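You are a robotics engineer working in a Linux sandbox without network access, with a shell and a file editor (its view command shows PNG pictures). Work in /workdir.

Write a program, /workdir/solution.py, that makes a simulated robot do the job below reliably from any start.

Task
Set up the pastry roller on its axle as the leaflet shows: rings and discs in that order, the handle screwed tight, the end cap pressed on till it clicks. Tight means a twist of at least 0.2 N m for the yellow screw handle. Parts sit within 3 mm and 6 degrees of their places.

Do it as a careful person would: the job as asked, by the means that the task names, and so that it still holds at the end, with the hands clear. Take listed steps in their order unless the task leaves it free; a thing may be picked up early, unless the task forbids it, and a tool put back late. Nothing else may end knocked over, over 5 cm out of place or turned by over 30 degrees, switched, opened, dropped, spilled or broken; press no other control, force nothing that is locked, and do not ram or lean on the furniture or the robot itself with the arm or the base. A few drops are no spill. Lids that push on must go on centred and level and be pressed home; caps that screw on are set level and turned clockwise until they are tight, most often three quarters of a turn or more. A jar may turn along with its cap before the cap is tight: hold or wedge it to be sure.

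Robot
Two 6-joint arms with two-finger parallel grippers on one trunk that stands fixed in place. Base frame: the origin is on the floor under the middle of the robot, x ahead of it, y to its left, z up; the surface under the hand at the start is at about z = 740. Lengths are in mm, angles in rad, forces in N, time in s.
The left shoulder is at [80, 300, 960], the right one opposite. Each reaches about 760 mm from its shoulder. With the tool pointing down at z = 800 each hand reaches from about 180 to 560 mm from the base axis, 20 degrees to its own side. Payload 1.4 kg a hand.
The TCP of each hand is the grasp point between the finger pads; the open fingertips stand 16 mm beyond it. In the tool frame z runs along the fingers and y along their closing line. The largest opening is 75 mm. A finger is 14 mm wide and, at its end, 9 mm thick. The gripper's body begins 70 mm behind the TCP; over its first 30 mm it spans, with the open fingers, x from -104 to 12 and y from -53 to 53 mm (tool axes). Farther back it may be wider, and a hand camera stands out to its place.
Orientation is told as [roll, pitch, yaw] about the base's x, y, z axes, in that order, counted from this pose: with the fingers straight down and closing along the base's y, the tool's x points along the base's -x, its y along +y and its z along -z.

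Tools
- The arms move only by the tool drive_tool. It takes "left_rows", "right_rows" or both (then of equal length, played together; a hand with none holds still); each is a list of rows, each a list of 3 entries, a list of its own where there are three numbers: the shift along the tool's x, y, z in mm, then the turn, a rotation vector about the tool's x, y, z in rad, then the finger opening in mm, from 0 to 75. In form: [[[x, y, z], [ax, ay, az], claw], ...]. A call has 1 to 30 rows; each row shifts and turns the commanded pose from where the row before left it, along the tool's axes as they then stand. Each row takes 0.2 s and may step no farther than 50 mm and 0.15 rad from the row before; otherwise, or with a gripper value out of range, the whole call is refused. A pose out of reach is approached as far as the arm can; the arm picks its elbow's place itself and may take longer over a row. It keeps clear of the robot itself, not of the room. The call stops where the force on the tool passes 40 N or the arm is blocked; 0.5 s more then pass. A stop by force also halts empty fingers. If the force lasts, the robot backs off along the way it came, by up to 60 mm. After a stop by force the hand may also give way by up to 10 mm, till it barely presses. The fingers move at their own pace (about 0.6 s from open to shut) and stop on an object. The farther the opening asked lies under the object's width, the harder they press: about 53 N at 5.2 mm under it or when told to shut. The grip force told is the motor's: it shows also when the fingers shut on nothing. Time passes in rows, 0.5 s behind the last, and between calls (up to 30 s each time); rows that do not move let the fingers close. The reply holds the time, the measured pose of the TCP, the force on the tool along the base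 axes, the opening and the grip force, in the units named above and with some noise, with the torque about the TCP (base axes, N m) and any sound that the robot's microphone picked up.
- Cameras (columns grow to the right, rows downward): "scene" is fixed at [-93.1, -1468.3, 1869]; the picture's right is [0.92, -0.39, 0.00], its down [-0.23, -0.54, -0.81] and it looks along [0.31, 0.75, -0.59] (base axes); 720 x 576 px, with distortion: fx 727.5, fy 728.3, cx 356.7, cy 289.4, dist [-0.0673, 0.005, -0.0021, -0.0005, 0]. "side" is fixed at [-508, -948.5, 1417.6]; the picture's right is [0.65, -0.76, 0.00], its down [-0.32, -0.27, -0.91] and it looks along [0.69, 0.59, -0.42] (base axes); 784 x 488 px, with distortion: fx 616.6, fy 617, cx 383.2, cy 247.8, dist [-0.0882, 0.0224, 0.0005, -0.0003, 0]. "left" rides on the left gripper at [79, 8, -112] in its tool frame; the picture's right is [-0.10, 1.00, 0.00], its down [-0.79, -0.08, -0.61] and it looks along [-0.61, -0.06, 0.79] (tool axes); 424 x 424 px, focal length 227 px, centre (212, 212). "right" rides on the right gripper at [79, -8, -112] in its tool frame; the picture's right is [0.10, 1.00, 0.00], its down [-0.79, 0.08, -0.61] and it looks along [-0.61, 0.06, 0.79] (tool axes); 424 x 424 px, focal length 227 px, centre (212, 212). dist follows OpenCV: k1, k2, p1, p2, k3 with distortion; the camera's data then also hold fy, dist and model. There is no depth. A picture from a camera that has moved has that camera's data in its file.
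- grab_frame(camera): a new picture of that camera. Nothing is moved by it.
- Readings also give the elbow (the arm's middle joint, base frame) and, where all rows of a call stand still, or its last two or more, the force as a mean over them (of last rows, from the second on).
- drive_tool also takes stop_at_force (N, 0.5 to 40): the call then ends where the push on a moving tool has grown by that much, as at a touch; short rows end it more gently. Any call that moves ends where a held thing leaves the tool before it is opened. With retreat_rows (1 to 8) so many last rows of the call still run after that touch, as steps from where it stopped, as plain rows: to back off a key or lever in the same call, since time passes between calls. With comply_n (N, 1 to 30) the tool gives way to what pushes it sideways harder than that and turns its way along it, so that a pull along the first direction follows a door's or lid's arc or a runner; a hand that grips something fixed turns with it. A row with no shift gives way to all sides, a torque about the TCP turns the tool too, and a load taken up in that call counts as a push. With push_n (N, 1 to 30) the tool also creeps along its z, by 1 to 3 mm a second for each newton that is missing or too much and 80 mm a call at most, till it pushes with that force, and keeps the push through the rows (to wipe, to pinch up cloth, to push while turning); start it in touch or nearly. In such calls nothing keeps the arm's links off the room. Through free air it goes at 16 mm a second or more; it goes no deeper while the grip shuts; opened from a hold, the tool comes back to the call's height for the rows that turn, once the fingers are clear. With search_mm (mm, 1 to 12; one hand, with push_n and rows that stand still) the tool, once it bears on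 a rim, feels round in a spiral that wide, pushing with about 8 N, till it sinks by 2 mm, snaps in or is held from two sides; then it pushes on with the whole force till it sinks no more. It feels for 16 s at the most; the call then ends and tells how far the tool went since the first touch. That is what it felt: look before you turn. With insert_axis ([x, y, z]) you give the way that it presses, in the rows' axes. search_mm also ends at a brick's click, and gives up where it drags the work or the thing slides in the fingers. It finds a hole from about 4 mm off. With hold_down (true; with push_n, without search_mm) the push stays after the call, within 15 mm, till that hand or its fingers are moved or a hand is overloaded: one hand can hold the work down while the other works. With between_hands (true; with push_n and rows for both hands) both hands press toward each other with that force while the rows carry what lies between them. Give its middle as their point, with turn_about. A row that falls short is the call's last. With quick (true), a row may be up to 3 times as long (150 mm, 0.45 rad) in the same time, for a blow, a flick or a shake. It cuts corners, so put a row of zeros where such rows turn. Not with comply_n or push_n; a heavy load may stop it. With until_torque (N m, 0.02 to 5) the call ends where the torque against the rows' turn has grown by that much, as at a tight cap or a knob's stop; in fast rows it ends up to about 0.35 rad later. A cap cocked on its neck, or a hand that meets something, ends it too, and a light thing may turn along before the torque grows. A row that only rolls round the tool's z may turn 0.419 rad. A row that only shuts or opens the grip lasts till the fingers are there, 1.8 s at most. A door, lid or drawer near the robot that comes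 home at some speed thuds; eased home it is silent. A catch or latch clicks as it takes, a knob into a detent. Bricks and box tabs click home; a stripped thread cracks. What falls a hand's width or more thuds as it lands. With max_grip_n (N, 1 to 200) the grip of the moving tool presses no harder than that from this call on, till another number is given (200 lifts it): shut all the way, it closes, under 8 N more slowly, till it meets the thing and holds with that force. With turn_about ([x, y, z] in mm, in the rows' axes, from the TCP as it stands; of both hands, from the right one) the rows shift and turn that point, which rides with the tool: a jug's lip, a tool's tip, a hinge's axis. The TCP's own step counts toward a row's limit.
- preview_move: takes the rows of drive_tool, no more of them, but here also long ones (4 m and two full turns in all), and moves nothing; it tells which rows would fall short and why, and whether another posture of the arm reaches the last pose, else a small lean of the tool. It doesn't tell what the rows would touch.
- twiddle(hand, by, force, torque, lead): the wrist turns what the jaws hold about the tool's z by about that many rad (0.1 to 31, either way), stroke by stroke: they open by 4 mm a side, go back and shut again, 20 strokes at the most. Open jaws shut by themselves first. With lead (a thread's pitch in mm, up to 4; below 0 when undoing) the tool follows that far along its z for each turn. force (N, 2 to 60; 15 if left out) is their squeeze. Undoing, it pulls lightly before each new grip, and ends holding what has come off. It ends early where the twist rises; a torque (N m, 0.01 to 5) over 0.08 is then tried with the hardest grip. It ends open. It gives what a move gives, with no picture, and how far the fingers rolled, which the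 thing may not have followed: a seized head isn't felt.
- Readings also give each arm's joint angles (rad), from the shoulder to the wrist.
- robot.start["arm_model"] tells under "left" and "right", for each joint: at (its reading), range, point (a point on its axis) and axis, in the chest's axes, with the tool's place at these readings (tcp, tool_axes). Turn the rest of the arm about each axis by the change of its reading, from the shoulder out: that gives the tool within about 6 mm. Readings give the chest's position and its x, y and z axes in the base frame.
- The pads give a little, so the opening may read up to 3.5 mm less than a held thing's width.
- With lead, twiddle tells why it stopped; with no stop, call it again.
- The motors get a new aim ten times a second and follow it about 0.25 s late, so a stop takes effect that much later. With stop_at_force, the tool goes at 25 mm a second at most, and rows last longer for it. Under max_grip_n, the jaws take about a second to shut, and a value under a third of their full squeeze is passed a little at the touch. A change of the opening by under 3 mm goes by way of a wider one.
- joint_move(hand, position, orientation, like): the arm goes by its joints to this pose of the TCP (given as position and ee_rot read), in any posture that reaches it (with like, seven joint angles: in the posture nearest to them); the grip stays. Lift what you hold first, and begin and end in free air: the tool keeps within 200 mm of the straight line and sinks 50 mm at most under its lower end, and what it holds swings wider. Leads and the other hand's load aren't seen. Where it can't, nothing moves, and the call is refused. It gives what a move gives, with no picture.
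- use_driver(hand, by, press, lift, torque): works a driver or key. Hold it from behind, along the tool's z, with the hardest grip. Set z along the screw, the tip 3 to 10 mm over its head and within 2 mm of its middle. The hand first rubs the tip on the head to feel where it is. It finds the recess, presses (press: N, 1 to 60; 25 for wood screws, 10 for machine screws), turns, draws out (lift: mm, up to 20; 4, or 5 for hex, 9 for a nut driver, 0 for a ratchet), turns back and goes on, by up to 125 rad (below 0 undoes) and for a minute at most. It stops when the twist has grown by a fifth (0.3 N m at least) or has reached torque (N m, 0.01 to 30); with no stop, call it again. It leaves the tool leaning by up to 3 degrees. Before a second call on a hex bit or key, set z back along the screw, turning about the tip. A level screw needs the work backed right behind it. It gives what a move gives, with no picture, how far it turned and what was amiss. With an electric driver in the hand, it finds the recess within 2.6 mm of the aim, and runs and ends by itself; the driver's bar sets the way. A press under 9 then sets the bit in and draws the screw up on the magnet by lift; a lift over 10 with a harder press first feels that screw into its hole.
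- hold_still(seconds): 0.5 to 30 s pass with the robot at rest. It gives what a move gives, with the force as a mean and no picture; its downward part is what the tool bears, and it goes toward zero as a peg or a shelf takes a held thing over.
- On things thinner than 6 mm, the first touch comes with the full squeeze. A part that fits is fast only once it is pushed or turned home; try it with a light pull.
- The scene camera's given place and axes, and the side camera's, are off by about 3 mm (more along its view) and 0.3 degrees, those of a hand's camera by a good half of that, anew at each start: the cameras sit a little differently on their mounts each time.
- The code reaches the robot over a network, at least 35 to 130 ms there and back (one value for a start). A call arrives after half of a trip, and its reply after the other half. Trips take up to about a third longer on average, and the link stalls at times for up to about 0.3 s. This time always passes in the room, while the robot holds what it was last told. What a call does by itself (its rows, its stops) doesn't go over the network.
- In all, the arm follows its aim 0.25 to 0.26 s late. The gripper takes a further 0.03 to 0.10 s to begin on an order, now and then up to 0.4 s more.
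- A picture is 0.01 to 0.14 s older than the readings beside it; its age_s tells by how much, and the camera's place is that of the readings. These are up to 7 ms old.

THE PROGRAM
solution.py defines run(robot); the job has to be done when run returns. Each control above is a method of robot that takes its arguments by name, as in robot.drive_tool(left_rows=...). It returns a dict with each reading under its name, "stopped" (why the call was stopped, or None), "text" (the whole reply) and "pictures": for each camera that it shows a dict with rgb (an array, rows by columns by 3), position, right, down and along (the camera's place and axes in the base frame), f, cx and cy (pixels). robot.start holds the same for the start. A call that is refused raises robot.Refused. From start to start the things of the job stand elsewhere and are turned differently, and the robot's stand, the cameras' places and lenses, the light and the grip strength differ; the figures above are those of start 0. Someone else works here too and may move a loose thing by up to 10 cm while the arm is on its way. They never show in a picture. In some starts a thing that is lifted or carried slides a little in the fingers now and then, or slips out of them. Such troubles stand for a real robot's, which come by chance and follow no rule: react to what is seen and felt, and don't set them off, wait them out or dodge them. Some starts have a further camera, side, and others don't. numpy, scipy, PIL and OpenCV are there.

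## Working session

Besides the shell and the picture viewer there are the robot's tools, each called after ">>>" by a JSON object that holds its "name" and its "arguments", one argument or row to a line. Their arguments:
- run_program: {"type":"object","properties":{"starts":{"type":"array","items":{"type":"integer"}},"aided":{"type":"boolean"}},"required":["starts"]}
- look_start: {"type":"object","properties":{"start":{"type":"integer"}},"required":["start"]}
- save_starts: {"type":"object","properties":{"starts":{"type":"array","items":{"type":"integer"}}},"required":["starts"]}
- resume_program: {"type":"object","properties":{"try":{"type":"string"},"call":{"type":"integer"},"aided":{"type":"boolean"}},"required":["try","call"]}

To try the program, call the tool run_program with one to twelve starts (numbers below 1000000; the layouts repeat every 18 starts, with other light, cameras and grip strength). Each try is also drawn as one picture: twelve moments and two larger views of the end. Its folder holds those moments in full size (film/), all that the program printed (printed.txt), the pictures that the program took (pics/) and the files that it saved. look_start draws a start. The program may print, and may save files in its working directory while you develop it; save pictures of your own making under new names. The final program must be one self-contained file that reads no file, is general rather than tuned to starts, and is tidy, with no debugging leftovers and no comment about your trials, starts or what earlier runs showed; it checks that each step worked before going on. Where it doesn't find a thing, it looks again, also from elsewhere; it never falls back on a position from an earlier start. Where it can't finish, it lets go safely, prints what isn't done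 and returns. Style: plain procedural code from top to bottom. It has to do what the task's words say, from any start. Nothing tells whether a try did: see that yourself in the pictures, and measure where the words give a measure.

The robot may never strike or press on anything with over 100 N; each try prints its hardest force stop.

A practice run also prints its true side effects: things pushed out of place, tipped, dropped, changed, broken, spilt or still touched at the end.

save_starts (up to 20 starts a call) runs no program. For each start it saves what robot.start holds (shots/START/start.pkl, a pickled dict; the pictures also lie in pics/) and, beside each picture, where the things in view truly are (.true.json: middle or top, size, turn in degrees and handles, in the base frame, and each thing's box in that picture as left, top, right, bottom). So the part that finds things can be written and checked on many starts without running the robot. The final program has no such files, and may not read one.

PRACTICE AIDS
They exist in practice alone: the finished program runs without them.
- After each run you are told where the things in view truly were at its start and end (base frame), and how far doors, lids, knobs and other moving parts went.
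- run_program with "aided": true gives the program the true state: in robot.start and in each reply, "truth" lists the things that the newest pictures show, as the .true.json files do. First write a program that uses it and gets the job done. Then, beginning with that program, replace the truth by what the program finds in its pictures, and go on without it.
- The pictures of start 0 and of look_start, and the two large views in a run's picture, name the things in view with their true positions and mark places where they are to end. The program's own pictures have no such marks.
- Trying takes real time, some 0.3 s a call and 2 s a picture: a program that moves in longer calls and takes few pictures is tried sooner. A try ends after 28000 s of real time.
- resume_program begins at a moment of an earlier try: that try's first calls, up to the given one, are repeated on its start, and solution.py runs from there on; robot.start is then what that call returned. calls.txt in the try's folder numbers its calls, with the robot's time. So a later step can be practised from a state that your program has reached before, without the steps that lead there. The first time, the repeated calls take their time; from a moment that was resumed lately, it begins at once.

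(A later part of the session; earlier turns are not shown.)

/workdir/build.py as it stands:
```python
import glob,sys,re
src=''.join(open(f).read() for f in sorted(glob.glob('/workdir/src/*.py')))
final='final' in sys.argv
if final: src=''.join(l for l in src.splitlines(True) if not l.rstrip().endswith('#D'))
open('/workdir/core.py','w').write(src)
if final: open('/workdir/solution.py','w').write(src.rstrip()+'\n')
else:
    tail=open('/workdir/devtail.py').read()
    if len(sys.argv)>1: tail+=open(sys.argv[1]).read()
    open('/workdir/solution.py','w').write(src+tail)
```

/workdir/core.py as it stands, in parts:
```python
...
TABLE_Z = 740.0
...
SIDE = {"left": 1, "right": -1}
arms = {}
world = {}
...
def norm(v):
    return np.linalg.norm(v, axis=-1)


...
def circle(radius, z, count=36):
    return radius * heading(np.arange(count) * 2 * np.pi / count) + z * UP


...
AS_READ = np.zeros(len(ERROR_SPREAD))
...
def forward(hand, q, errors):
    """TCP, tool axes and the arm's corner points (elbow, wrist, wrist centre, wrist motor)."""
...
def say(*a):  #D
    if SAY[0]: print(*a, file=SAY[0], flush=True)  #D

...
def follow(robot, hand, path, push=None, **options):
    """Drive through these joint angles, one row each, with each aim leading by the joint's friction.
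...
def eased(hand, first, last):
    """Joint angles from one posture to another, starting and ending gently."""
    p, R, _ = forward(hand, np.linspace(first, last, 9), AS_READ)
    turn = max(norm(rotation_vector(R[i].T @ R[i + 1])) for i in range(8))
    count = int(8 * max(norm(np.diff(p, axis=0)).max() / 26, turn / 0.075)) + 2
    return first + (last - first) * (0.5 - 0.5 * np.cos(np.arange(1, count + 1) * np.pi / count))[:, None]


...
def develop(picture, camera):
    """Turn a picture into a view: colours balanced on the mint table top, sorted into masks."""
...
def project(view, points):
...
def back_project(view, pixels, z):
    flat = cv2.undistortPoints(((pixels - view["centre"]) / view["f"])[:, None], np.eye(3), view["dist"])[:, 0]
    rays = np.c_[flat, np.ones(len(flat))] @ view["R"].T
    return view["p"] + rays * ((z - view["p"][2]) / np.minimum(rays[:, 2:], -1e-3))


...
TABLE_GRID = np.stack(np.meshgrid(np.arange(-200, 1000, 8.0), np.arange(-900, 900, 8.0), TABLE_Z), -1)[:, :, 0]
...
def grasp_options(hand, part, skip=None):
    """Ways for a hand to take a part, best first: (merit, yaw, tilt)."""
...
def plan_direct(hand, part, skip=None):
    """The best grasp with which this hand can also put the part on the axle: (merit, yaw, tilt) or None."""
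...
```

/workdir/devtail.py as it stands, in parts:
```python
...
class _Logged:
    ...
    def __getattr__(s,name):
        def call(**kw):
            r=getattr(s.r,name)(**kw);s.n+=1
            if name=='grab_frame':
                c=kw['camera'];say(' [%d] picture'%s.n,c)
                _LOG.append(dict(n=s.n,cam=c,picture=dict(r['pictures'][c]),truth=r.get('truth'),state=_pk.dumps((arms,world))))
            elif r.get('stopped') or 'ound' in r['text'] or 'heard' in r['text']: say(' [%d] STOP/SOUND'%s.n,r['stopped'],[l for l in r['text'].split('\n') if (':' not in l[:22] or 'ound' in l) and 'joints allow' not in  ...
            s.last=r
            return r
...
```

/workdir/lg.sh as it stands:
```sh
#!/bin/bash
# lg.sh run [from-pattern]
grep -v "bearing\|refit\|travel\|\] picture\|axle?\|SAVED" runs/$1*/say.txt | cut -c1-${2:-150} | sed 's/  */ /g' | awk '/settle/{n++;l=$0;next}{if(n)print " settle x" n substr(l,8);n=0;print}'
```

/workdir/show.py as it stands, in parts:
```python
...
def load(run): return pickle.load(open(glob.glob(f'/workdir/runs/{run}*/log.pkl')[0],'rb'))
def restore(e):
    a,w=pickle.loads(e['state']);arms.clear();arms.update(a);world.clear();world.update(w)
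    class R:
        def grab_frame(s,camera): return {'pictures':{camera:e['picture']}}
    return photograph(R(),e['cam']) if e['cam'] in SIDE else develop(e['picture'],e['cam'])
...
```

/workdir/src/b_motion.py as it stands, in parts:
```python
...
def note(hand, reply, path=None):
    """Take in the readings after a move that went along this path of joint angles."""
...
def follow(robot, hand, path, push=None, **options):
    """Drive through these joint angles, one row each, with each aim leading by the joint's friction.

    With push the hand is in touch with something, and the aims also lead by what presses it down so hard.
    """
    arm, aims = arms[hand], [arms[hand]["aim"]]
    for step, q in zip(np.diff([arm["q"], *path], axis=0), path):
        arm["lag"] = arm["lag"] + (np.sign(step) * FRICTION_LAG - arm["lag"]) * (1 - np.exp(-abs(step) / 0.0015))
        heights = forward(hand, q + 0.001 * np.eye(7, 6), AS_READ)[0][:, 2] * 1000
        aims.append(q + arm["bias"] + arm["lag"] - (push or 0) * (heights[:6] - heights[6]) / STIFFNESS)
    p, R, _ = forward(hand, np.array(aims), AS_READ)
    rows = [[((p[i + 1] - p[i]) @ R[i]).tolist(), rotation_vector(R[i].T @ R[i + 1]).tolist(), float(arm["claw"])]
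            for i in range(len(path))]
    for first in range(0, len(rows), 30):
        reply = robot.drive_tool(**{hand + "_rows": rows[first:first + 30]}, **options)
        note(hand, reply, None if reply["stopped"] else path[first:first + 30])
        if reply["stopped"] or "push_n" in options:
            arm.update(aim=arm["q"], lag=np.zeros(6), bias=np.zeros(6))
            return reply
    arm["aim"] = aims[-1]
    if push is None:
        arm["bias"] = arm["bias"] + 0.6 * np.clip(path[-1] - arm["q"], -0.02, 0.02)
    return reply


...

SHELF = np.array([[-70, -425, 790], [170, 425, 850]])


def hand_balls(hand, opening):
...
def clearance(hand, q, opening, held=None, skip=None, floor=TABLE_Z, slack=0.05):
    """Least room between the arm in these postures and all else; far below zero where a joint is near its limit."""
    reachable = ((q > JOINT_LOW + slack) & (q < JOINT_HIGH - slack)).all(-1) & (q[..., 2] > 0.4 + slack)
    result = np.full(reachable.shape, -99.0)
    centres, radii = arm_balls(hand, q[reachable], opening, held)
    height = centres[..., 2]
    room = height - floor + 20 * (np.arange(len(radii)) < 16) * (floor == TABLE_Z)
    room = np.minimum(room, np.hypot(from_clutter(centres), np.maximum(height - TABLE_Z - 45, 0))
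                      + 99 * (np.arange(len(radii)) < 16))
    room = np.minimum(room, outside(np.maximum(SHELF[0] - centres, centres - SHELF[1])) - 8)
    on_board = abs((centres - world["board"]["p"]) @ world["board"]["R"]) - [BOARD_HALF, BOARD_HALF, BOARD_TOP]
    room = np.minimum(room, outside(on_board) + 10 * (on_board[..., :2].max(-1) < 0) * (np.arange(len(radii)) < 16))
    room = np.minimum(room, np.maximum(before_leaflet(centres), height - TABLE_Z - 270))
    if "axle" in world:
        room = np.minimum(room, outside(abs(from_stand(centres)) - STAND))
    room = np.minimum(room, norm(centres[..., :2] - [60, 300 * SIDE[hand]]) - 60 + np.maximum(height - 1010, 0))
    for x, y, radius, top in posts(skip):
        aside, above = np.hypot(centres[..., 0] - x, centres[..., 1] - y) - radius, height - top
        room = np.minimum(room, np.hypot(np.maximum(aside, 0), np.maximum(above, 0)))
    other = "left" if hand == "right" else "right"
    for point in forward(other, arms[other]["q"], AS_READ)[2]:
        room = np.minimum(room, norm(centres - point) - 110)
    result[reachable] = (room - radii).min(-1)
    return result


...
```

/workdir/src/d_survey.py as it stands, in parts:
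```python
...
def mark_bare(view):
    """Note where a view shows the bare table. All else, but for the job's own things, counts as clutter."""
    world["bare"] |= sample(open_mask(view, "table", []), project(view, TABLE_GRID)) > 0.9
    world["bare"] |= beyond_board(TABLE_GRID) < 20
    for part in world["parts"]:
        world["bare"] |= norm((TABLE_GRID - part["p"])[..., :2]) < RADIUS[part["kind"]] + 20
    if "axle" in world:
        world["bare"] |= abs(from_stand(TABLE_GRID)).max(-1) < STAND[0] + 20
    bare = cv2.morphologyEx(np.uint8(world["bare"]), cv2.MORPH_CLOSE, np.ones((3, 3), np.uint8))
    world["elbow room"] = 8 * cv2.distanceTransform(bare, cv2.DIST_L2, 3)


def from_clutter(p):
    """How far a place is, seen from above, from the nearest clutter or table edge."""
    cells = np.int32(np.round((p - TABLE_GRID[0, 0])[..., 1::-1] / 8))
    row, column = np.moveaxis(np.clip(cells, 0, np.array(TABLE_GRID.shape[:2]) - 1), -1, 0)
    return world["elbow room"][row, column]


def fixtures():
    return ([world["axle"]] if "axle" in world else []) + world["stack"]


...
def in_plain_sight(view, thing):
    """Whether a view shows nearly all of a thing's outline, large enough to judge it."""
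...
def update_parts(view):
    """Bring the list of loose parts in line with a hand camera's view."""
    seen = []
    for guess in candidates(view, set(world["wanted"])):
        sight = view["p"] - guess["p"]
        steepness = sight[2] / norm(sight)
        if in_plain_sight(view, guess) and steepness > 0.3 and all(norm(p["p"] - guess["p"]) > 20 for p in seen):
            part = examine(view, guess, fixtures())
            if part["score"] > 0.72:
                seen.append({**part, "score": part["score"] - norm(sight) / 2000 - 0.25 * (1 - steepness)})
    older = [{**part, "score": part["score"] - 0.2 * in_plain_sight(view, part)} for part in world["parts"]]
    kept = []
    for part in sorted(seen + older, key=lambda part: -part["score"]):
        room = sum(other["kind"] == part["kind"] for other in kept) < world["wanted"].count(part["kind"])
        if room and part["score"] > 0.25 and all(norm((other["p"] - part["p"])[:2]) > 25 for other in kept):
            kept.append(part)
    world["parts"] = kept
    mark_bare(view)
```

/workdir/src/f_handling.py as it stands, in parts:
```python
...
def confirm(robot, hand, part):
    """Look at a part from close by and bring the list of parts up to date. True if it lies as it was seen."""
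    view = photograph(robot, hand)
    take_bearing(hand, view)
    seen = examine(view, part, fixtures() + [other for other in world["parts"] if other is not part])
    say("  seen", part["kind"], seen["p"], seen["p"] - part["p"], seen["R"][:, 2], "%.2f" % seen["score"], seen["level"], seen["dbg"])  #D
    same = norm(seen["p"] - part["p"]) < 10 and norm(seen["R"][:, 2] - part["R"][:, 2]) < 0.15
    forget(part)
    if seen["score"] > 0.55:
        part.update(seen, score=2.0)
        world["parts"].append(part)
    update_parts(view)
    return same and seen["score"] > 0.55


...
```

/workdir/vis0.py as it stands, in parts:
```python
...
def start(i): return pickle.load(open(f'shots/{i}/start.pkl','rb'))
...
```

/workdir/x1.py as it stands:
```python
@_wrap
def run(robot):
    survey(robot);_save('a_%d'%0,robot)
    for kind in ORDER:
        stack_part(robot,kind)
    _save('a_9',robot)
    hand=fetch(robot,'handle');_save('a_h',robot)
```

```bash
cd /workdir; ./lg.sh 008_start0 170 | grep -v "^ sink\|^ settle" | head -70; ./lg.sh 008_start3 170 | grep -v "^ sink\|^ settle"; tail -n1 runs/008*/say.txt
```

```text
disc [ 334.4 -138.11 756. ] 0.78 True
green [482.3 -46.56 740. ] 0.75 True
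blue [ 323.45 -411.42 740. ] 0.73 True
cap [ 489.11 -542.44 740. ] 0.73 True
disc [ 326.12 -225.28 756. ] 0.71 True
white [ 404.83 -318.88 756. ] 0.68 True
white [ 506.05 -154.06 756. ] 0.65 True
disc [ 490.29 -326.86 756. ] 0.62 True
disc [ 411.64 -233.11 756. ] 0.60 True
orange [ 521.7 -456.05 740. ] 0.57 True
handle [ 626.13 -374.14 740. ] 0.56 True
PLAN white [ 404.83 -318.88 756. ] ('right', np.float64(0.46888984831118674), np.float64(0.5235987755982988), None)
 seen white [ 403.68 -317.43 756. ] [-1.14 1.45 0. ] [0. 0. 1.] 0.96 True [0.9 0.61 0.96]
 grip 52.9 [-0.06 1.01 -0.35]
 hold [ 4.31 -0.01 9.64] [-0.56 0.02 0.12] [ 0. 0. -0.] 0.83 0.83 53.1
 hold [3.75 0.01 9.76] [-0.14 0.17 0.21] [-0. 0.01 0. ] 0.80 0.80 53.1
 hold [3.61 0.18 9.97] [-0.12 0.02 0.24] [ 0. 0. -0.] 0.81 0.81 53.1
 down 78.57837454380437 [ 0.48 -0.82 -77.55] [-0.5 0.2 1.2]
 on axle white [ 0.3 0.02 -0.3 ] [-0.01 0. 1. ] 0.88 1
PLAN disc [ 334.4 -138.11 756. ] ('right', np.float64(0.6914469633822523), np.float64(0.5235987755982988), None)
 seen disc [ 333.44 -138.42 756. ] [-0.96 -0.32 0. ] [0. 0. 1.] 0.96 True [0.97 0.86 0.96]
 grip 51.8 [-0.61 0.45 -1.16]
 hold [3.43 0. 9.23] [-0.49 -0.05 -0.09] [ 0. -0. -0.] 0.97 0.97 51.8
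 hold [ 2.94 -0.05 9.14] [-0.01 0.1 0.16] [ 0. -0. -0.] 0.97 0.97 51.8
 hold [2.94 0.05 9.3 ] [-0.06 0.08 0.06] [ 0. -0. -0.] 0.98 0.98 51.8
 down 77.80672256659012 [ -0.82 0.5 -77.52] [-0.3 0.1 1. ]
 on axle disc [ 0.55 -0.41 -0.57] [ 0.01 -0.01 1. ] 0.86 1
PLAN orange [ 521.7 -456.05 740. ] ('right', np.float64(-0.8495252082376672), np.float64(0.5235987755982988), None)
 seen orange [ 523.25 -457.22 740. ] [ 1.54 -1.17 0. ] [0. 0. 1.] 0.91 True [0.88 0.79 0.91]
 grip 43.5 [ 1.19 0.04 -0.51]
 hold [ 8.58 -0.05 16.22] [ 2.66 -0.23 -2.39] [-0.01 -0.01 0. ] 0.79 0.86 43.5
 hold [11.24 -0.28 13.84] [ 0.13 -0. -0.24] [ 0. -0. -0.] 0.86 0.86 43.5
 hold [11.38 -0.28 13.6 ] [ 0.16 0.04 -0.21] [ 0. -0. -0.] 0.83 0.83 43.5
 down 82.7471015750918 [ -1.82 0.43 -83.02] [0.6 0.2 0.7]
 on axle orange [-1.44 0.3 0.65] [0.01 0.01 1. ] 0.95 1
PLAN disc [ 333.44 -138.42 756. ] ('right', np.float64(0.7009370980412835), np.float64(0.5235987755982988), None)
 seen disc [ 335.74 -139.14 756. ] [ 2.3 -0.72 0. ] [0. 0. 1.] 0.19 True [0. 0.15 0.19]
PLAN disc [ 326.12 -225.28 756. ] ('right', np.float64(0.6983345953885727), np.float64(0.5235987755982988), None)
 seen disc [ 325.87 -224.4 756. ] [-0.24 0.88 0. ] [0. 0. 1.] 0.95 True [0.98 0.84 0.95]
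 grip 51.4 [-0.05 0.76 -0.79]
 hold [ 4.13 -0. 9.24] [ 0.12 0.09 -0.19] [-0. -0.02 0. ] 0.98 0.98 51.4
 hold [4.24 0.09 9.04] [-0.18 0.06 0.19] [ 0. 0. -0.] 0.98 0.98 51.4
 hold [4.06 0.15 9.23] [-0.09 0.03 0.13] [ 0. -0. -0.] 0.97 0.97 51.4
 down 77.86377670651211 [ -0.36 0.28 -78.07] [-1.9 0.6 0.8]
 on axle disc [-0.29 0.05 -0.69] [-0.01 0. 1. ] 0.83 1
PLAN green [480.37 -47.8 740. ] ('right', np.float64(0.540381929268358), np.float64(0.5235987755982988), None)
 seen green [481.86 -45.81 740. ] [1.49 1.99 0. ] [0. 0. 1.] 0.99 True [0.97 0.88 0.99]
 grip 45.0 [2.09 0.75 0.21]
 hold [10.17 0. 16.14] [-1.44 -0.02 -0.28] [-0.02 0. 0.01] 0.78 0.78 45.0
 hold [ 8.73 -0.01 15.86] [-0.1 -0. -0.24] [-0. -0. 0.] 0.74 0.74 45.0
 hold [ 8.64 -0.02 15.62] [ 0.1 0.05 -0.13] [-0. -0. 0.] 0.76 0.76 45.0
 down 77.0 [ -0.23 0.86 -76.95] [1.2 0. 0.9]
 on axle green [ 0.02 0.06 -0.97] [0.01 0.01 1. ] 0.75 1
PLAN disc [ 325.87 -224.4 756. ] ('right', np.float64(0.6980971806344332), np.float64(0.5235987755982988), None)
 seen disc [ 325.86 -221.81 756. ] [-0.01 2.59 0. ] [0. 0. 1.] 0.18 True [0. 0.03 0.18]
PLAN disc [ 411.25 -232.02 756. ] ('right', np.float64(0.18201709830204021), np.float64(0.5235987755982988), None)
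 seen disc [ 412.33 -233.7 756. ] [ 1.08 -1.68 0. ] [0. 0. 1.] 0.96 True [0.97 0.84 0.96]
 grip 49.7 [-1.39 0.2 -0.64]
 hold [ 2.62 -0.02 10.27] [0.39 0.06 0.15] [ 0. 0.01 -0. ] 0.97 0.97 49.7
 hold [ 3.02 0.04 10.42] [-0.2 -0.03 0.17] [ 0. 0. -0.] 0.97 0.97 49.7
 hold [ 2.81 0.01 10.59] [-0.06 0.02 0.14] [ 0. 0. -0.] 0.98 0.98 49.7
 down 52.31875560235824 [ -1.05 -0.43 -53.23] [-0.9 0.2 1. ]
 on axle disc [-0.02 -0.67 -1.49] [-0.01 0. 1. ] 0.83 1
PLAN blue [ 323.45 -411.42 740. ] None
Traceback (most recent call last):
 File "solution.py", line 1497, in run
 try: body(r)
 ~~~~^^^
 File "solution.py", line 1510, in run
 stack_part(robot,kind)
cap [ 520.74 -213.85 740. ] 0.81 True
disc [512.74 80.4 756. ] 0.77 True
white [449.94 25.16 756. ] 0.65 True
blue [406.63 -79.93 747.72] 0.64 False
white [398.15 209.67 756. ] 0.64 True
disc [329.83 31.78 756.39] 0.60 False
handle [ 591.78 -155.09 740. ] 0.60 True
orange [526.77 -27.99 740. ] 0.53 True
disc [272.77 95.59 756. ] 0.53 True
green [678.95 52.84 740. ] 0.51 True
disc [391.26 87.62 756. ] 0.48 True
PLAN white [449.94 25.16 756. ] ('right', np.float64(1.2186525140878595), np.float64(0.5235987755982988), None)
 seen white [449.45 23.89 756. ] [-0.49 -1.27 0. ] [0. 0. 1.] 0.95 True [0.86 0.57 0.95]
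 grip 50.4 [ 0.26 0.55 -0.02]
 hold [ 4.64 -0.01 9.83] [ 0.82 0.22 -0.33] [ 0.01 -0. -0. ] 0.84 0.84 50.4
 hold [5.45 0.21 9.5 ] [-0.33 0.05 0.43] [ 0.01 0. -0. ] 0.78 0.78 50.4
 hold [5.13 0.27 9.92] [-0.13 0.01 0.23] [ 0. 0. -0.] 0.78 0.78 50.4
 stir 2 [-1.58 -2.29 -8.39] [2.1 0. 0.1]
 down 77.94955656294394 [ 1.86 -1.09 -73.62] [ 0.2 -0.2 0.3]
 on axle white [0.15 0.16 0.96] [-0.01 -0. 1. ] 0.88 1
PLAN disc [512.74 80.4 756. ] ('right', np.float64(-0.05876531757554104), np.float64(0.6981317007977318), None)
 seen disc [515.06 80.08 756. ] [ 2.32 -0.32 0. ] [0. 0. 1.] 0.99 True [0.99 0.87 0.99]
 grip 51.5 [-0.77 -1.1 -0.48]
 hold [4.24 0.01 9.18] [ 0.51 -0.03 -0.54] [ 0. -0. -0.] 0.83 0.83 51.5
 hold [ 4.75 -0.02 8.64] [ 0.36 0.12 -0.37] [-0. -0.01 0. ] 0.88 0.88 51.5
 hold [5.12 0.1 8.27] [ 0.19 0. -0.28] [-0. -0. 0.] 0.87 0.87 51.5
 down 85.96419859738299 [ 0.15 -1.32 -84.81] [ 0.6 -0.2 0.8]
 on axle disc [1.21 0.61 0.49] [-0. 0. 1.] 0.93 1
PLAN orange [527.35 -29.01 740. ] ('left', np.float64(-1.3987885723835531), np.float64(0.5235987755982988), array([335.29, 152.66, 756. ]))
Traceback (most recent call last):
 File "solution.py", line 1497, in run
 try: body(r)
 ~~~~^^^
 File "solution.py", line 1510, in run
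 stack_part(robot,kind)
 ~~~~~~~~~~^^^^^^^^^^^^
 File "solution.py", line 1447, in stack_part
 hand = fetch(robot, kind)
 File "solution.py", line 1388, in fetch
 ready(robot, hand)
 ~~~~~^^^^^^^^^^^^^
 File "solution.py", line 1174, in ready
 calibrate(robot, hand)
 ~~~~~~~~~^^^^^^^^^^^^^
 File "solution.py", line 1020, in calibrate
 look(world["board"]["p"] + aside, 330, 560)
 ~~~~^^^^^^^^^^^^^^^^^^^^^^^^^^^^^^^^^^^^^^^
 File "solution.py", line 1008, in look
 view = look_at(robot, hand, target, near, far, [view["q"] for view in views])
 File "solution.py", line 994, in look_at
 return not follow(robot, hand, np.vstack([eased(hand, *leg) for leg in legs] + [goal]))["stopped"]
 ~~~~~~^^^^^^^^^^^^^^^^^^^^^^^^^^^^^^^^^^^^^^^^^^^^^^^^^^^^^^^^^^^^^^^^^^^^^^
 File "solution.py", line 223, in follow
 reply = robot.drive_tool(**{hand + "_rows": rows[first:first + 30]}, **options)
 File "solution.py", line 1486, in call
 r=getattr(s.r,name)(**kw);s.n+=1
Refused: row 1 steps farther than a row can; nothing moved

calls 76 real 206.28886365890503 cpu 45.280740695
==> runs/008_start0/say.txt <==
calls 152 real 380.27669382095337 cpu 57.912615958

==> runs/008_start3/say.txt <==
calls 76 real 206.28886365890503 cpu 45.280740695
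```

```bash
cd /workdir; tail -n 42 runs/008_start3/say.txt | head -14 | cut -c1-200; cat > t19.py <<'E'
from show import *
L=load(sys.argv[1]);a,w=L['state'];arms.update(a);world.update(w)
for h in SIDE: print(h,arms[h]['q'],arms[h]['aim'],arms[h]['bias'])
im=np.uint8(np.clip(world['elbow room']*4,0,255));im=cv2.cvtColor(im,cv2.COLOR_GRAY2BGR);im[~world['bare']]=(0,0,160);im=cv2.resize(im,None,fx=3,fy=3,interpolation=cv2.INTER_NEAREST)
for p in world['parts']+[world['axle']]: cv2.circle(im,tuple(int(x) for x in (p['p']-TABLE_GRID[0,0])[:2]/8*3),8,(0,255,0),1)
cv2.imwrite('v/b%s.png'%sys.argv[3],im[::-1])
part=[p for p in world['parts'] if p['kind']==sys.argv[2]][0]
print([(p['kind'],p['p'][:2].round()) for p in world['parts']])
for k in range(2):
  for h in SIDE:
    o=grasp_options(h,part);print(h,len(o),np.array(o[:3]).round(2).tolist(),plan_direct(h,part))
  world['elbow room']=world['elbow room']+999
E
python3 t19.py 008_start0 blue 0; python3 t19.py 008_start3 orange 1; python3 -c "
import cv2,numpy as np
cv2.imwrite('/workdir/v/a.png',np.hstack([cv2.imread('/workdir/v/b%d.png'%i) for i in (0,1)]))"
```

```text
 [76] picture left
  bearing left [  2.39   5.52 -17.73] [-0.44 -1.47 -0.92] [0.41 0.44 0.   0.   0.89]
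  refit 3 [-0.88 -0.8   2.45  0.   -0.28  1.68  0.14 -0.78] rms 1.10
  travel left 1 22.0 [320.49 -20.92 925.5 ]
Traceback (most recent call last):
  File "solution.py", line 1497, in run
    try: body(r)
         ~~~~^^^
  File "solution.py", line 1510, in run
    stack_part(robot,kind)
    ~~~~~~~~~~^^^^^^^^^^^^
  File "solution.py", line 1447, in stack_part
    hand = fetch(robot, kind)
  File "solution.py", line 1388, in fetch
left [-0.8  -0.29  1.7   1.38  1.58  0.01] [-0.8  -0.29  1.71  1.37  1.58  0.01] [-0.    0.   -0.    0.   -0.01 -0.  ]
right [-0.36  0.01  2.01  0.72  1.58  0.08] [-0.36 -0.    2.    0.73  1.58  0.08] [-0. -0.  0. -0. -0.  0.]
[('disc', array([ 412., -234.])), ('white', array([ 404., -317.])), ('blue', array([ 323., -411.])), ('cap', array([ 491., -544.])), ('disc', array([ 490., -327.])), ('handle', array([ 626., -374.]))]
left 0 [] None
right 0 [] None
left 0 [] None
right 4 [[12.98, -0.66, 0.7], [11.79, -0.66, 0.79], [10.63, -0.66, 0.87]] (np.float64(20.475486776965), np.float64(-0.6619212004396868), np.float64(0.6981317007977318))
left [ 1.91 -0.34  2.15  1.36  2.09  1.63] [1.05 0.51 1.3  1.28 1.81 1.48] [-0.01  0.01 -0.02 -0.01 -0.01 -0.01]
right [-0.8  -0.29  1.69  1.38  1.57  0.01] [-0.8  -0.29  1.69  1.38  1.56  0.  ] [-0.    0.01 -0.   -0.   -0.   -0.01]
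[('white', array([449.,  24.])), ('disc', array([515.,  80.])), ('cap', array([ 521., -214.])), ('orange', array([527., -29.])), ('blue', array([407., -80.])), ('disc', array([330.,  32.])), ('handle', array([ 592., -155.])), ('green', array([681.,  52.])), ('disc', array([273.,  96.])), ('disc', array([391.,  88.]))]
left 12 [[16.83, -1.4, 0.52], [16.42, -1.4, 0.61], [15.39, -1.66, 0.52]] (np.float64(21.432551456730767), np.float64(-1.6605879601827025), np.float64(0.6981317007977318))
right 0 [] None
left 12 [[16.83, -1.4, 0.52], [16.42, -1.4, 0.61], [15.39, -1.66, 0.52]] (np.float64(21.432551456730767), np.float64(-1.6605879601827025), np.float64(0.6981317007977318))
right 0 [] None
```

View /workdir/v/a.png

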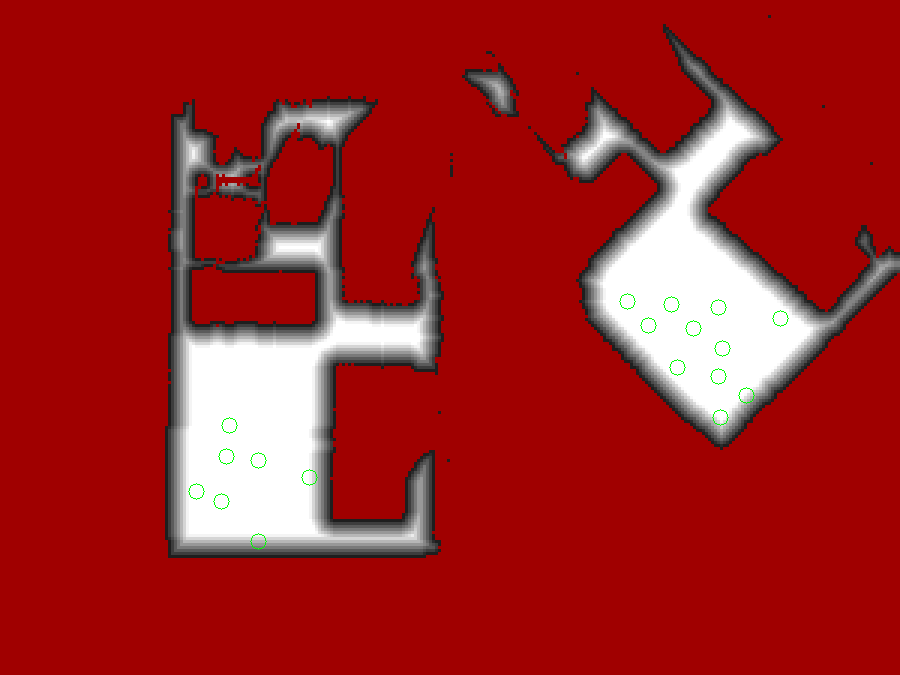

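```bash
cd /workdir; grep -A14 "PLAN orange" runs/008_start3/say.txt | cut -c1-200; cat > t20.py <<'E'
from show import *
L=load('008_start3')
for e in L['log']:
    if e['cam']=='left':
        v=restore(e);a=arms['left'];print(e['n'],a['q'],a['aim'],v['q'],forward('left',a['q'],AS_READ)[0],forward('left',a['aim'],AS_READ)[0],a['force'],forward('left',a['aim'],AS_READ)[2])
E
python3 t20.py; tail -5 runs/008_start3/calls.txt; ls runs/008_start3/film
```

```text
PLAN orange [527.35 -29.01 740.  ] ('left', np.float64(-1.3987885723835531), np.float64(0.5235987755982988), array([335.29, 152.66, 756.  ]))
  travel right 1 22.0 [ 217.14 -470.29 1077.28]
  travel left 1 50.0 [ 233.47  289.79 1052.06]
 [72] picture left
  bearing left [8.04 3.16 2.24] [ 4.35 -1.05 -3.12] [0.76 0.   0.   0.97 0.9 ]
  refit 1 [ 0.09 -0.04 -0.11 -0.13  0.02  0.06  0.    0.  ] rms 0.07
  travel left 1 50.0 [ 49.34 107.98 976.14]
 [74] picture left
  bearing left [ 14.46  -0.81 -22.59] [ 0.1  -2.68 -0.26] [0.41 0.5  0.   0.   0.88]
  refit 2 [-1.24  0.15  4.02 -0.12 -0.12  0.35 -0.03  0.  ] rms 1.09
  travel left 1 50.0 [277.36 -55.72 947.21]
 [76] picture left
  bearing left [  2.39   5.52 -17.73] [-0.44 -1.47 -0.92] [0.41 0.44 0.   0.   0.89]
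  refit 3 [-0.88 -0.8   2.45  0.   -0.28  1.68  0.14 -0.78] rms 1.10
  travel left 1 22.0 [320.49 -20.92 925.5 ]
72 [ 0.04 -0.43  1.85  1.42  1.47 -0.34] [ 0.04 -0.44  1.86  1.43  1.46 -0.35] [ 0.04 -0.44  1.86  1.42  1.47 -0.34] [ 233.32  290.56 1053.37] [ 230.28  288.73 1052.12] [1.3 0.2 1. ] (array([ -32.6 ,  303.84, 1198.74]), array([ 200.47,  294.17, 1294.72]), array([ 221.84,  293.29, 1223.88]), array([ 281.14,  290.83, 1241.8 ]))
74 [ 1.92 -0.36  2.15  1.37  2.09  1.64] [ 1.93 -0.35  2.15  1.37  2.1   1.66] [ 1.92 -0.36  2.15  1.37  2.09  1.64] [ 40.83 117.99 970.42] [ 40.37 116.52 970.03] [ 0.6 -0.6  0.9] (array([  84.73,  365.33, 1208.24]), array([  -4.56,  129.43, 1209.58]), array([  -3.73,  131.61, 1135.62]), array([ -25.67,   73.65, 1133.66]))
76 [ 1.91 -0.34  2.15  1.36  2.09  1.63] [1.05 0.51 1.3  1.28 1.81 1.48] [ 1.91 -0.33  2.15  1.36  2.09  1.64] [ 41.86 114.49 969.29] [260.22 -56.72 942.67] [-0.6  1.4 -0.8] (array([ 134.58,  170.03, 1189.86]), array([ 260.11,  -48.75, 1188.54]), array([ 261.75,  -51.6 , 1114.61]), array([ 292.58, -105.33, 1117.36]))
72 164.5 s grab_frame
73 168.8 s drive_tool
74 168.8 s grab_frame
75 170.7 s drive_tool
76 170.7 s grab_frame
00_0s.png
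01_15s.png
02_36s.png
03_50s.png
04_65s.png
05_79s.png
06_97s.png
07_108s.png
08_127s.png
09_141s.png
10_160s.png
11_171s.png
```

View /workdir/runs/008_start3/film.png

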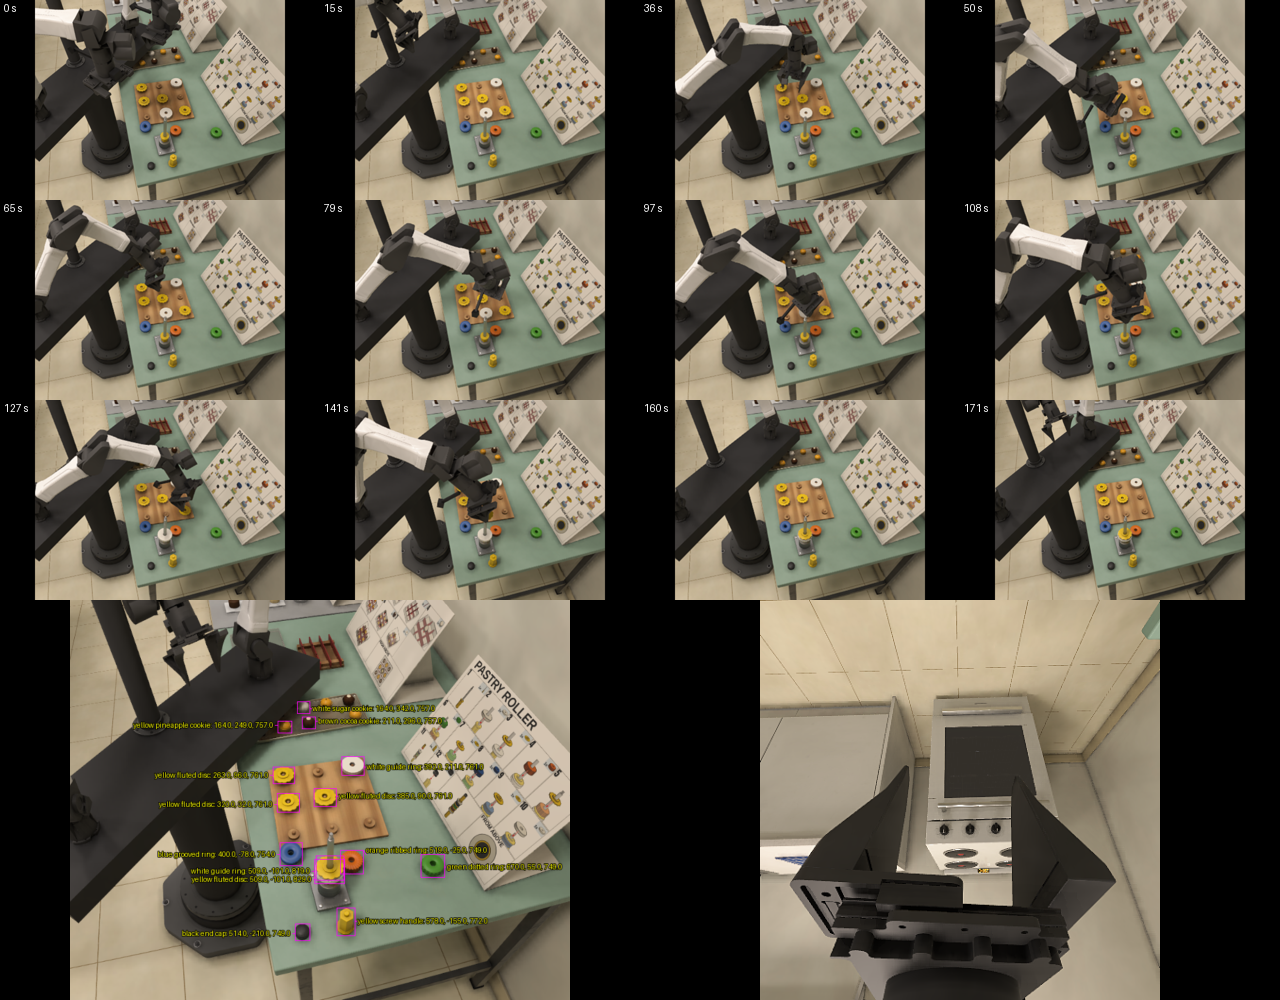

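```bash
cd /workdir; python3 - <<'E'
from core import *
import pickle
s=pickle.load(open('shots/0/start.pkl','rb'));v=develop(s['pictures']['scene'],'scene')
print(back_project(v,np.array([[135.,298],[119,298],[152,298]]),850))
for p in ([-20,0,850],[-20,0,1100],[-20,0,1400],[0,0,1400]): print(p,project(v,np.array([p],float)))
im=s['pictures']['scene']['rgb'][:400,:330,::-1].copy();im=cv2.resize(im,None,fx=2,fy=2)
b=back_project(v,np.array([[135.,298]]),850)[0]
for z in range(850,1600,50):
    for u in project(v,b*[1,1,0]+circle(25,z,12)): cv2.circle(im,tuple(np.int32(u*2+1)),1,(0,255,0),-1)
cv2.imwrite('v/a.png',im)
E
cat > x2.py <<'E'
@_wrap
def run(robot):
    a,w=_pk.load(open('/workdir/runs/008_start3/log.pkl','rb'))['state'];arms.update(a);world.update(w);arm=arms['left']
    arm.update(aim=arm['q'],bias=np.zeros(6));say(arm['q'])
    r=follow(robot,'left',eased('left',arm['q'],np.array([1.05,0.51,1.3,1.28,1.81,1.48])));say(r['text'])
    r=robot.drive_tool(left_rows=[[[0,0,0],[0,0,0],75]]);say(r['left_position'],r['text'][-300:])
    r=robot.drive_tool(left_rows=[[[0,0,10],[0,0,0],75]]);say(r['left_position'],r['text'][-300:])
E
python3 build.py x2.py
```

```text
[[-45.94   0.64 850.  ]
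 [-81.33  15.31 850.  ]
 [ -8.43 -14.91 850.  ]]
[-20, 0, 850] [[146.03 295.65]]
[-20, 0, 1100] [[126.78 202.95]]
[-20, 0, 1400] [[99.49 67.35]]
[0, 0, 1400] [[109.94  65.9 ]]
```

View /workdir/v/a.png

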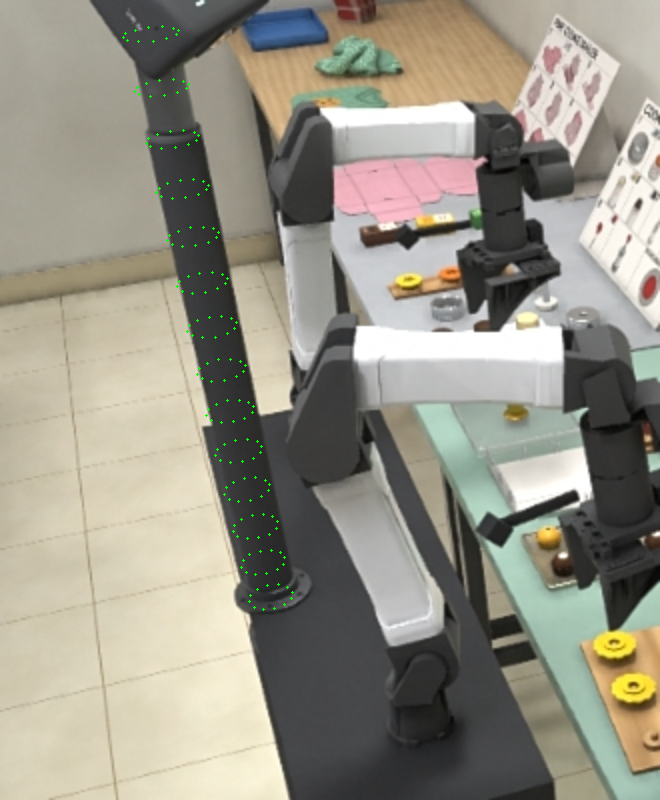

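>>> {"name": "resume_program", "arguments": {
  "try": "008_start3",
  "call": 74
}}

```text
start 3: the program ran to its end; ended at 171 s after 3 calls; force stops 0; side effects: none; picture: runs/009_start3/film.png
truly, at the start (base frame, mm): white guide ring middle [442.0, 25.0, 761.0], turned -48.0 degrees; yellow fluted disc middle [263.0, 96.0, 761.0], turned -48.0 degrees; orange ribbed ring middle [519.0, -25.0, 749.0], turned -25.0 degrees; yellow fluted disc middle [385.0, 89.0, 761.0], turned -48.0 degrees; green dotted ring middle [670.0, 55.0, 749.0], turned -82.0 degrees; yellow fluted disc middle [506.0, 83.0, 761.0], turned -48.0 degrees; blue grooved ring middle [400.0, -77.0, 754.0], turned -55.0 degrees; yellow fluted disc middle [321.0, 32.0, 761.0], turned -48.0 degrees; white guide ring middle [392.0, 211.0, 761.0], turned -48.0 degrees; yellow screw handle middle [578.0, -155.0, 772.0], turned -90.0 degrees; black end cap middle [514.0, -210.0, 749.0], turned -32.0 degrees; wooden peg board middle [385.0, 89.0, 751.0], turned -48.0 degrees; roller axle middle [509.0, -102.0, 844.0], turned -45.0 degrees; yellow pineapple cookie middle [164.0, 249.0, 757.0], turned -45.0 degrees; brown cocoa cookie middle [211.0, 296.0, 757.0], turned -45.0 degrees; brown cocoa cookie middle [117.0, 202.0, 757.0], turned -45.0 degrees
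truly, at the end (base frame, mm): white guide ring middle [510.0, -101.0, 819.0], turned -93.0 degrees; yellow fluted disc middle [263.0, 97.0, 761.0], turned -48.0 degrees; orange ribbed ring middle [519.0, -25.0, 749.0], turned -25.0 degrees; yellow fluted disc middle [384.0, 89.0, 761.0], turned -48.0 degrees; green dotted ring middle [670.0, 55.0, 749.0], turned -82.0 degrees; yellow fluted disc middle [509.0, -101.0, 829.0], turned -21.0 degrees; blue grooved ring middle [400.0, -78.0, 754.0], turned -55.0 degrees; yellow fluted disc middle [320.0, 32.0, 761.0], turned -48.0 degrees; white guide ring middle [391.0, 211.0, 761.0], turned -48.0 degrees; yellow screw handle middle [578.0, -155.0, 772.0], turned -90.0 degrees; black end cap middle [514.0, -210.0, 749.0], turned -32.0 degrees; brown cocoa cookie middle [117.0, 202.0, 757.0], turned -45.0 degrees; yellow pineapple cookie middle [164.0, 249.0, 757.0], turned -45.0 degrees; brown cocoa cookie middle [117.0, 296.0, 757.0], turned -45.0 degrees; brown cocoa cookie middle [211.0, 296.0, 757.0], turned -45.0 degrees; white sugar cookie middle [164.0, 342.0, 757.0], turned -45.0 degrees
```

```bash
cd /workdir; cut -c1-600 runs/009_start3/say.txt
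```

```text
[ 1.91 -0.34  2.15  1.36  2.09  1.63]
clock: 169.8
left_position: [41.1, 115.8, 967.2]
left_ee_rot: [0.008, -0.518, -0.29]
left_wrist_force: [-1.0, 1.0, 0.0]
left_ft_torque: [0.04, -0.03, 0.01]
left_width: 75.0
left_gripper_force: 0.1
left_joint angles: [1.915, -0.332, 0.0, 2.15, 1.363, 2.089, 1.639]
left_elbow: [81.1, 362.8, 1211.8]
left hand out of reach, approached as far as the arm can: row 2 (row 2: the arm would meet the robot's body; short by 5.0 mm and 0.017 rad)
right_position: [214.5, -457.6, 1073.8]
right_ee_rot: [0.007, -0.365, -0.808]
right_wrist_force: [0.7, 0.2, -0.4]
right_ft_torque: [-0.02, -0.02, -0.02]
right_width: 71.4
right_gripper_force: 0.1
right_joint angles: [-0.801, -0.288, 0.0, 1.688, 1.377, 1.566, 0.007]
right_elbow: [21.5, -257.5, 1213.8]
left joints allow a turn about the tool's z of: [0.0, -0.349]
chest position: [0.1, -0.0, 960.1]
chest axes: [[1.0, 0.0, 0.0], [0.0, 1.0, 0.0], [0.0, 0.0, 1.0]]
[41.1, 115.8, 967.3] th: 71.4
right_gripper_force: 0.0
right_joint angles: [-0.801, -0.288, 0.0, 1.688, 1.377, 1.566, 0.007]
right_elbow: [21.5, -257.5, 1213.8]
left joints allow a turn about the tool's z of: [0.0, -0.349]
chest position: [0.1, -0.0, 960.1]
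chest axes: [[1.0, 0.0, 0.0], [0.0, 1.0, 0.0], [0.0, 0.0, 1.0]]
[46.1, 114.9, 964.5] ngles: [-0.801, -0.288, 0.0, 1.688, 1.377, 1.566, 0.007]
right_elbow: [21.5, -257.5, 1213.8]
left joints allow a turn about the tool's z of: [0.0, -0.349]
the left forearm leant on something, up to 8 N
chest position: [0.1, -0.0, 960.1]
chest axes: [[1.0, 0.0, 0.0], [0.0, 1.0, 0.0], [0.0, 0.0, 1.0]]
calls 3 real 3.2526111602783203 cpu 0.730469493
```

```bash
cd /workdir; python3 - <<'E'
p='src/b_motion.py';s=open(p).read()
s=s.replace('''        note(hand, reply, None if reply["stopped"]''','''        if "out of reach" in reply["text"]:
            reply = {**reply, "stopped": "out of reach"}
        note(hand, reply, None if reply["stopped"]''')
s=s.replace('''SHELF = np.array([[-70, -425, 790], [170, 425, 850]])
''','''SHELF = np.array([[-70, -425, 790], [170, 425, 850]])
MAST = np.array([-46, 0])
''')
s=s.replace('''    on_board = abs(''','''    room = np.minimum(room, norm(centres[..., :2] - MAST) - 90)
    on_board = abs(''')
open(p,'w').write(s)
p='src/d_survey.py';s=open(p).read()
old=s[s.index('    bare = cv2.morphologyEx(np.uint8'):s.index('def fixtures')]
new='''    bare = cv2.morphologyEx(np.uint8(world["bare"]), cv2.MORPH_CLOSE, np.ones((3, 3), np.uint8))
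    core = cv2.findNonZero(cv2.erode(bare, np.ones((5, 5), np.uint8)))
    clutter = cv2.fillConvexPoly(np.zeros_like(bare), cv2.convexHull(core), 1) > bare
    world["from clutter"] = 8 * cv2.distanceTransform(np.uint8(~clutter), cv2.DIST_L2, 3)


def on_map(chart, p):
    """What a chart of the table holds at these places."""
    cells = np.int32(np.round((p - TABLE_GRID[0, 0])[..., 1::-1] / 8))
    row, column = np.moveaxis(np.clip(cells, 0, np.array(chart.shape) - 1), -1, 0)
    return chart[row, column]


'''
s=s.replace(old,new)
s=s.replace('''    older = [{**part, "score": part["score"] - 0.2 * in_plain_sight(view, part)} for part in world["parts"]]
    kept = []
    for part in sorted(seen + older,''','''    for part in world["parts"]:
        part["score"] -= 0.2 * in_plain_sight(view, part)
    kept = []
    for part in sorted(seen + world["parts"],''')
open(p,'w').write(s)
p='src/b_motion.py';s=open(p).read()
s=s.replace('''np.hypot(from_clutter(centres), np.maximum(height - TABLE_Z - 45, 0))
                      + 99 * (np.arange(len(radii)) < 16))''','''np.hypot(on_map(world["from clutter"], centres), np.maximum(height - TABLE_Z - 45, 0))
                      + 99 * fingertips)''')
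s=s.replace('''    room = height - floor + 20 * (np.arange(len(radii)) < 16) * (floor == TABLE_Z)''','''    fingertips = np.arange(len(radii)) < 16
    room = height - floor + 20 * fingertips * (floor == TABLE_Z)''')
s=s.replace("* (np.arange(len(radii)) < 16))","* fingertips)")
open(p,'w').write(s)
p='src/f_handling.py';s=open(p).read()
s=s.replace("part.update(seen, score=2.0)","part.update(seen, score=1.2)")
open(p,'w').write(s)
s=open('devtail.py').read()
s=s.replace("""elif r.get('stopped') or 'ound' in r['text'] or 'heard' in r['text']: say(' [%d] STOP/SOUND'%s.n,r['stopped'],[l for l in r['text'].split('\\n') if (':' not in l[:22] or 'ound' in l) and 'joints allow' not in l and 'stopped in' not in l])""",
"""else:
                x=[l for l in r['text'].split('\\n') if l and not l.startswith(('clock','left_','right_','chest','truth')) and 'joints allow' not in l]
                if x or r['stopped']: say(' [%d] NOTE'%s.n,x or r['stopped'])""")
open('devtail.py','w').write(s)
E
grep -n NOTE devtail.py; python3 build.py x1.py; python3 -c "import solution"
```

```text
15:                if x or r['stopped']: say(' [%d] NOTE'%s.n,x or r['stopped'])
```

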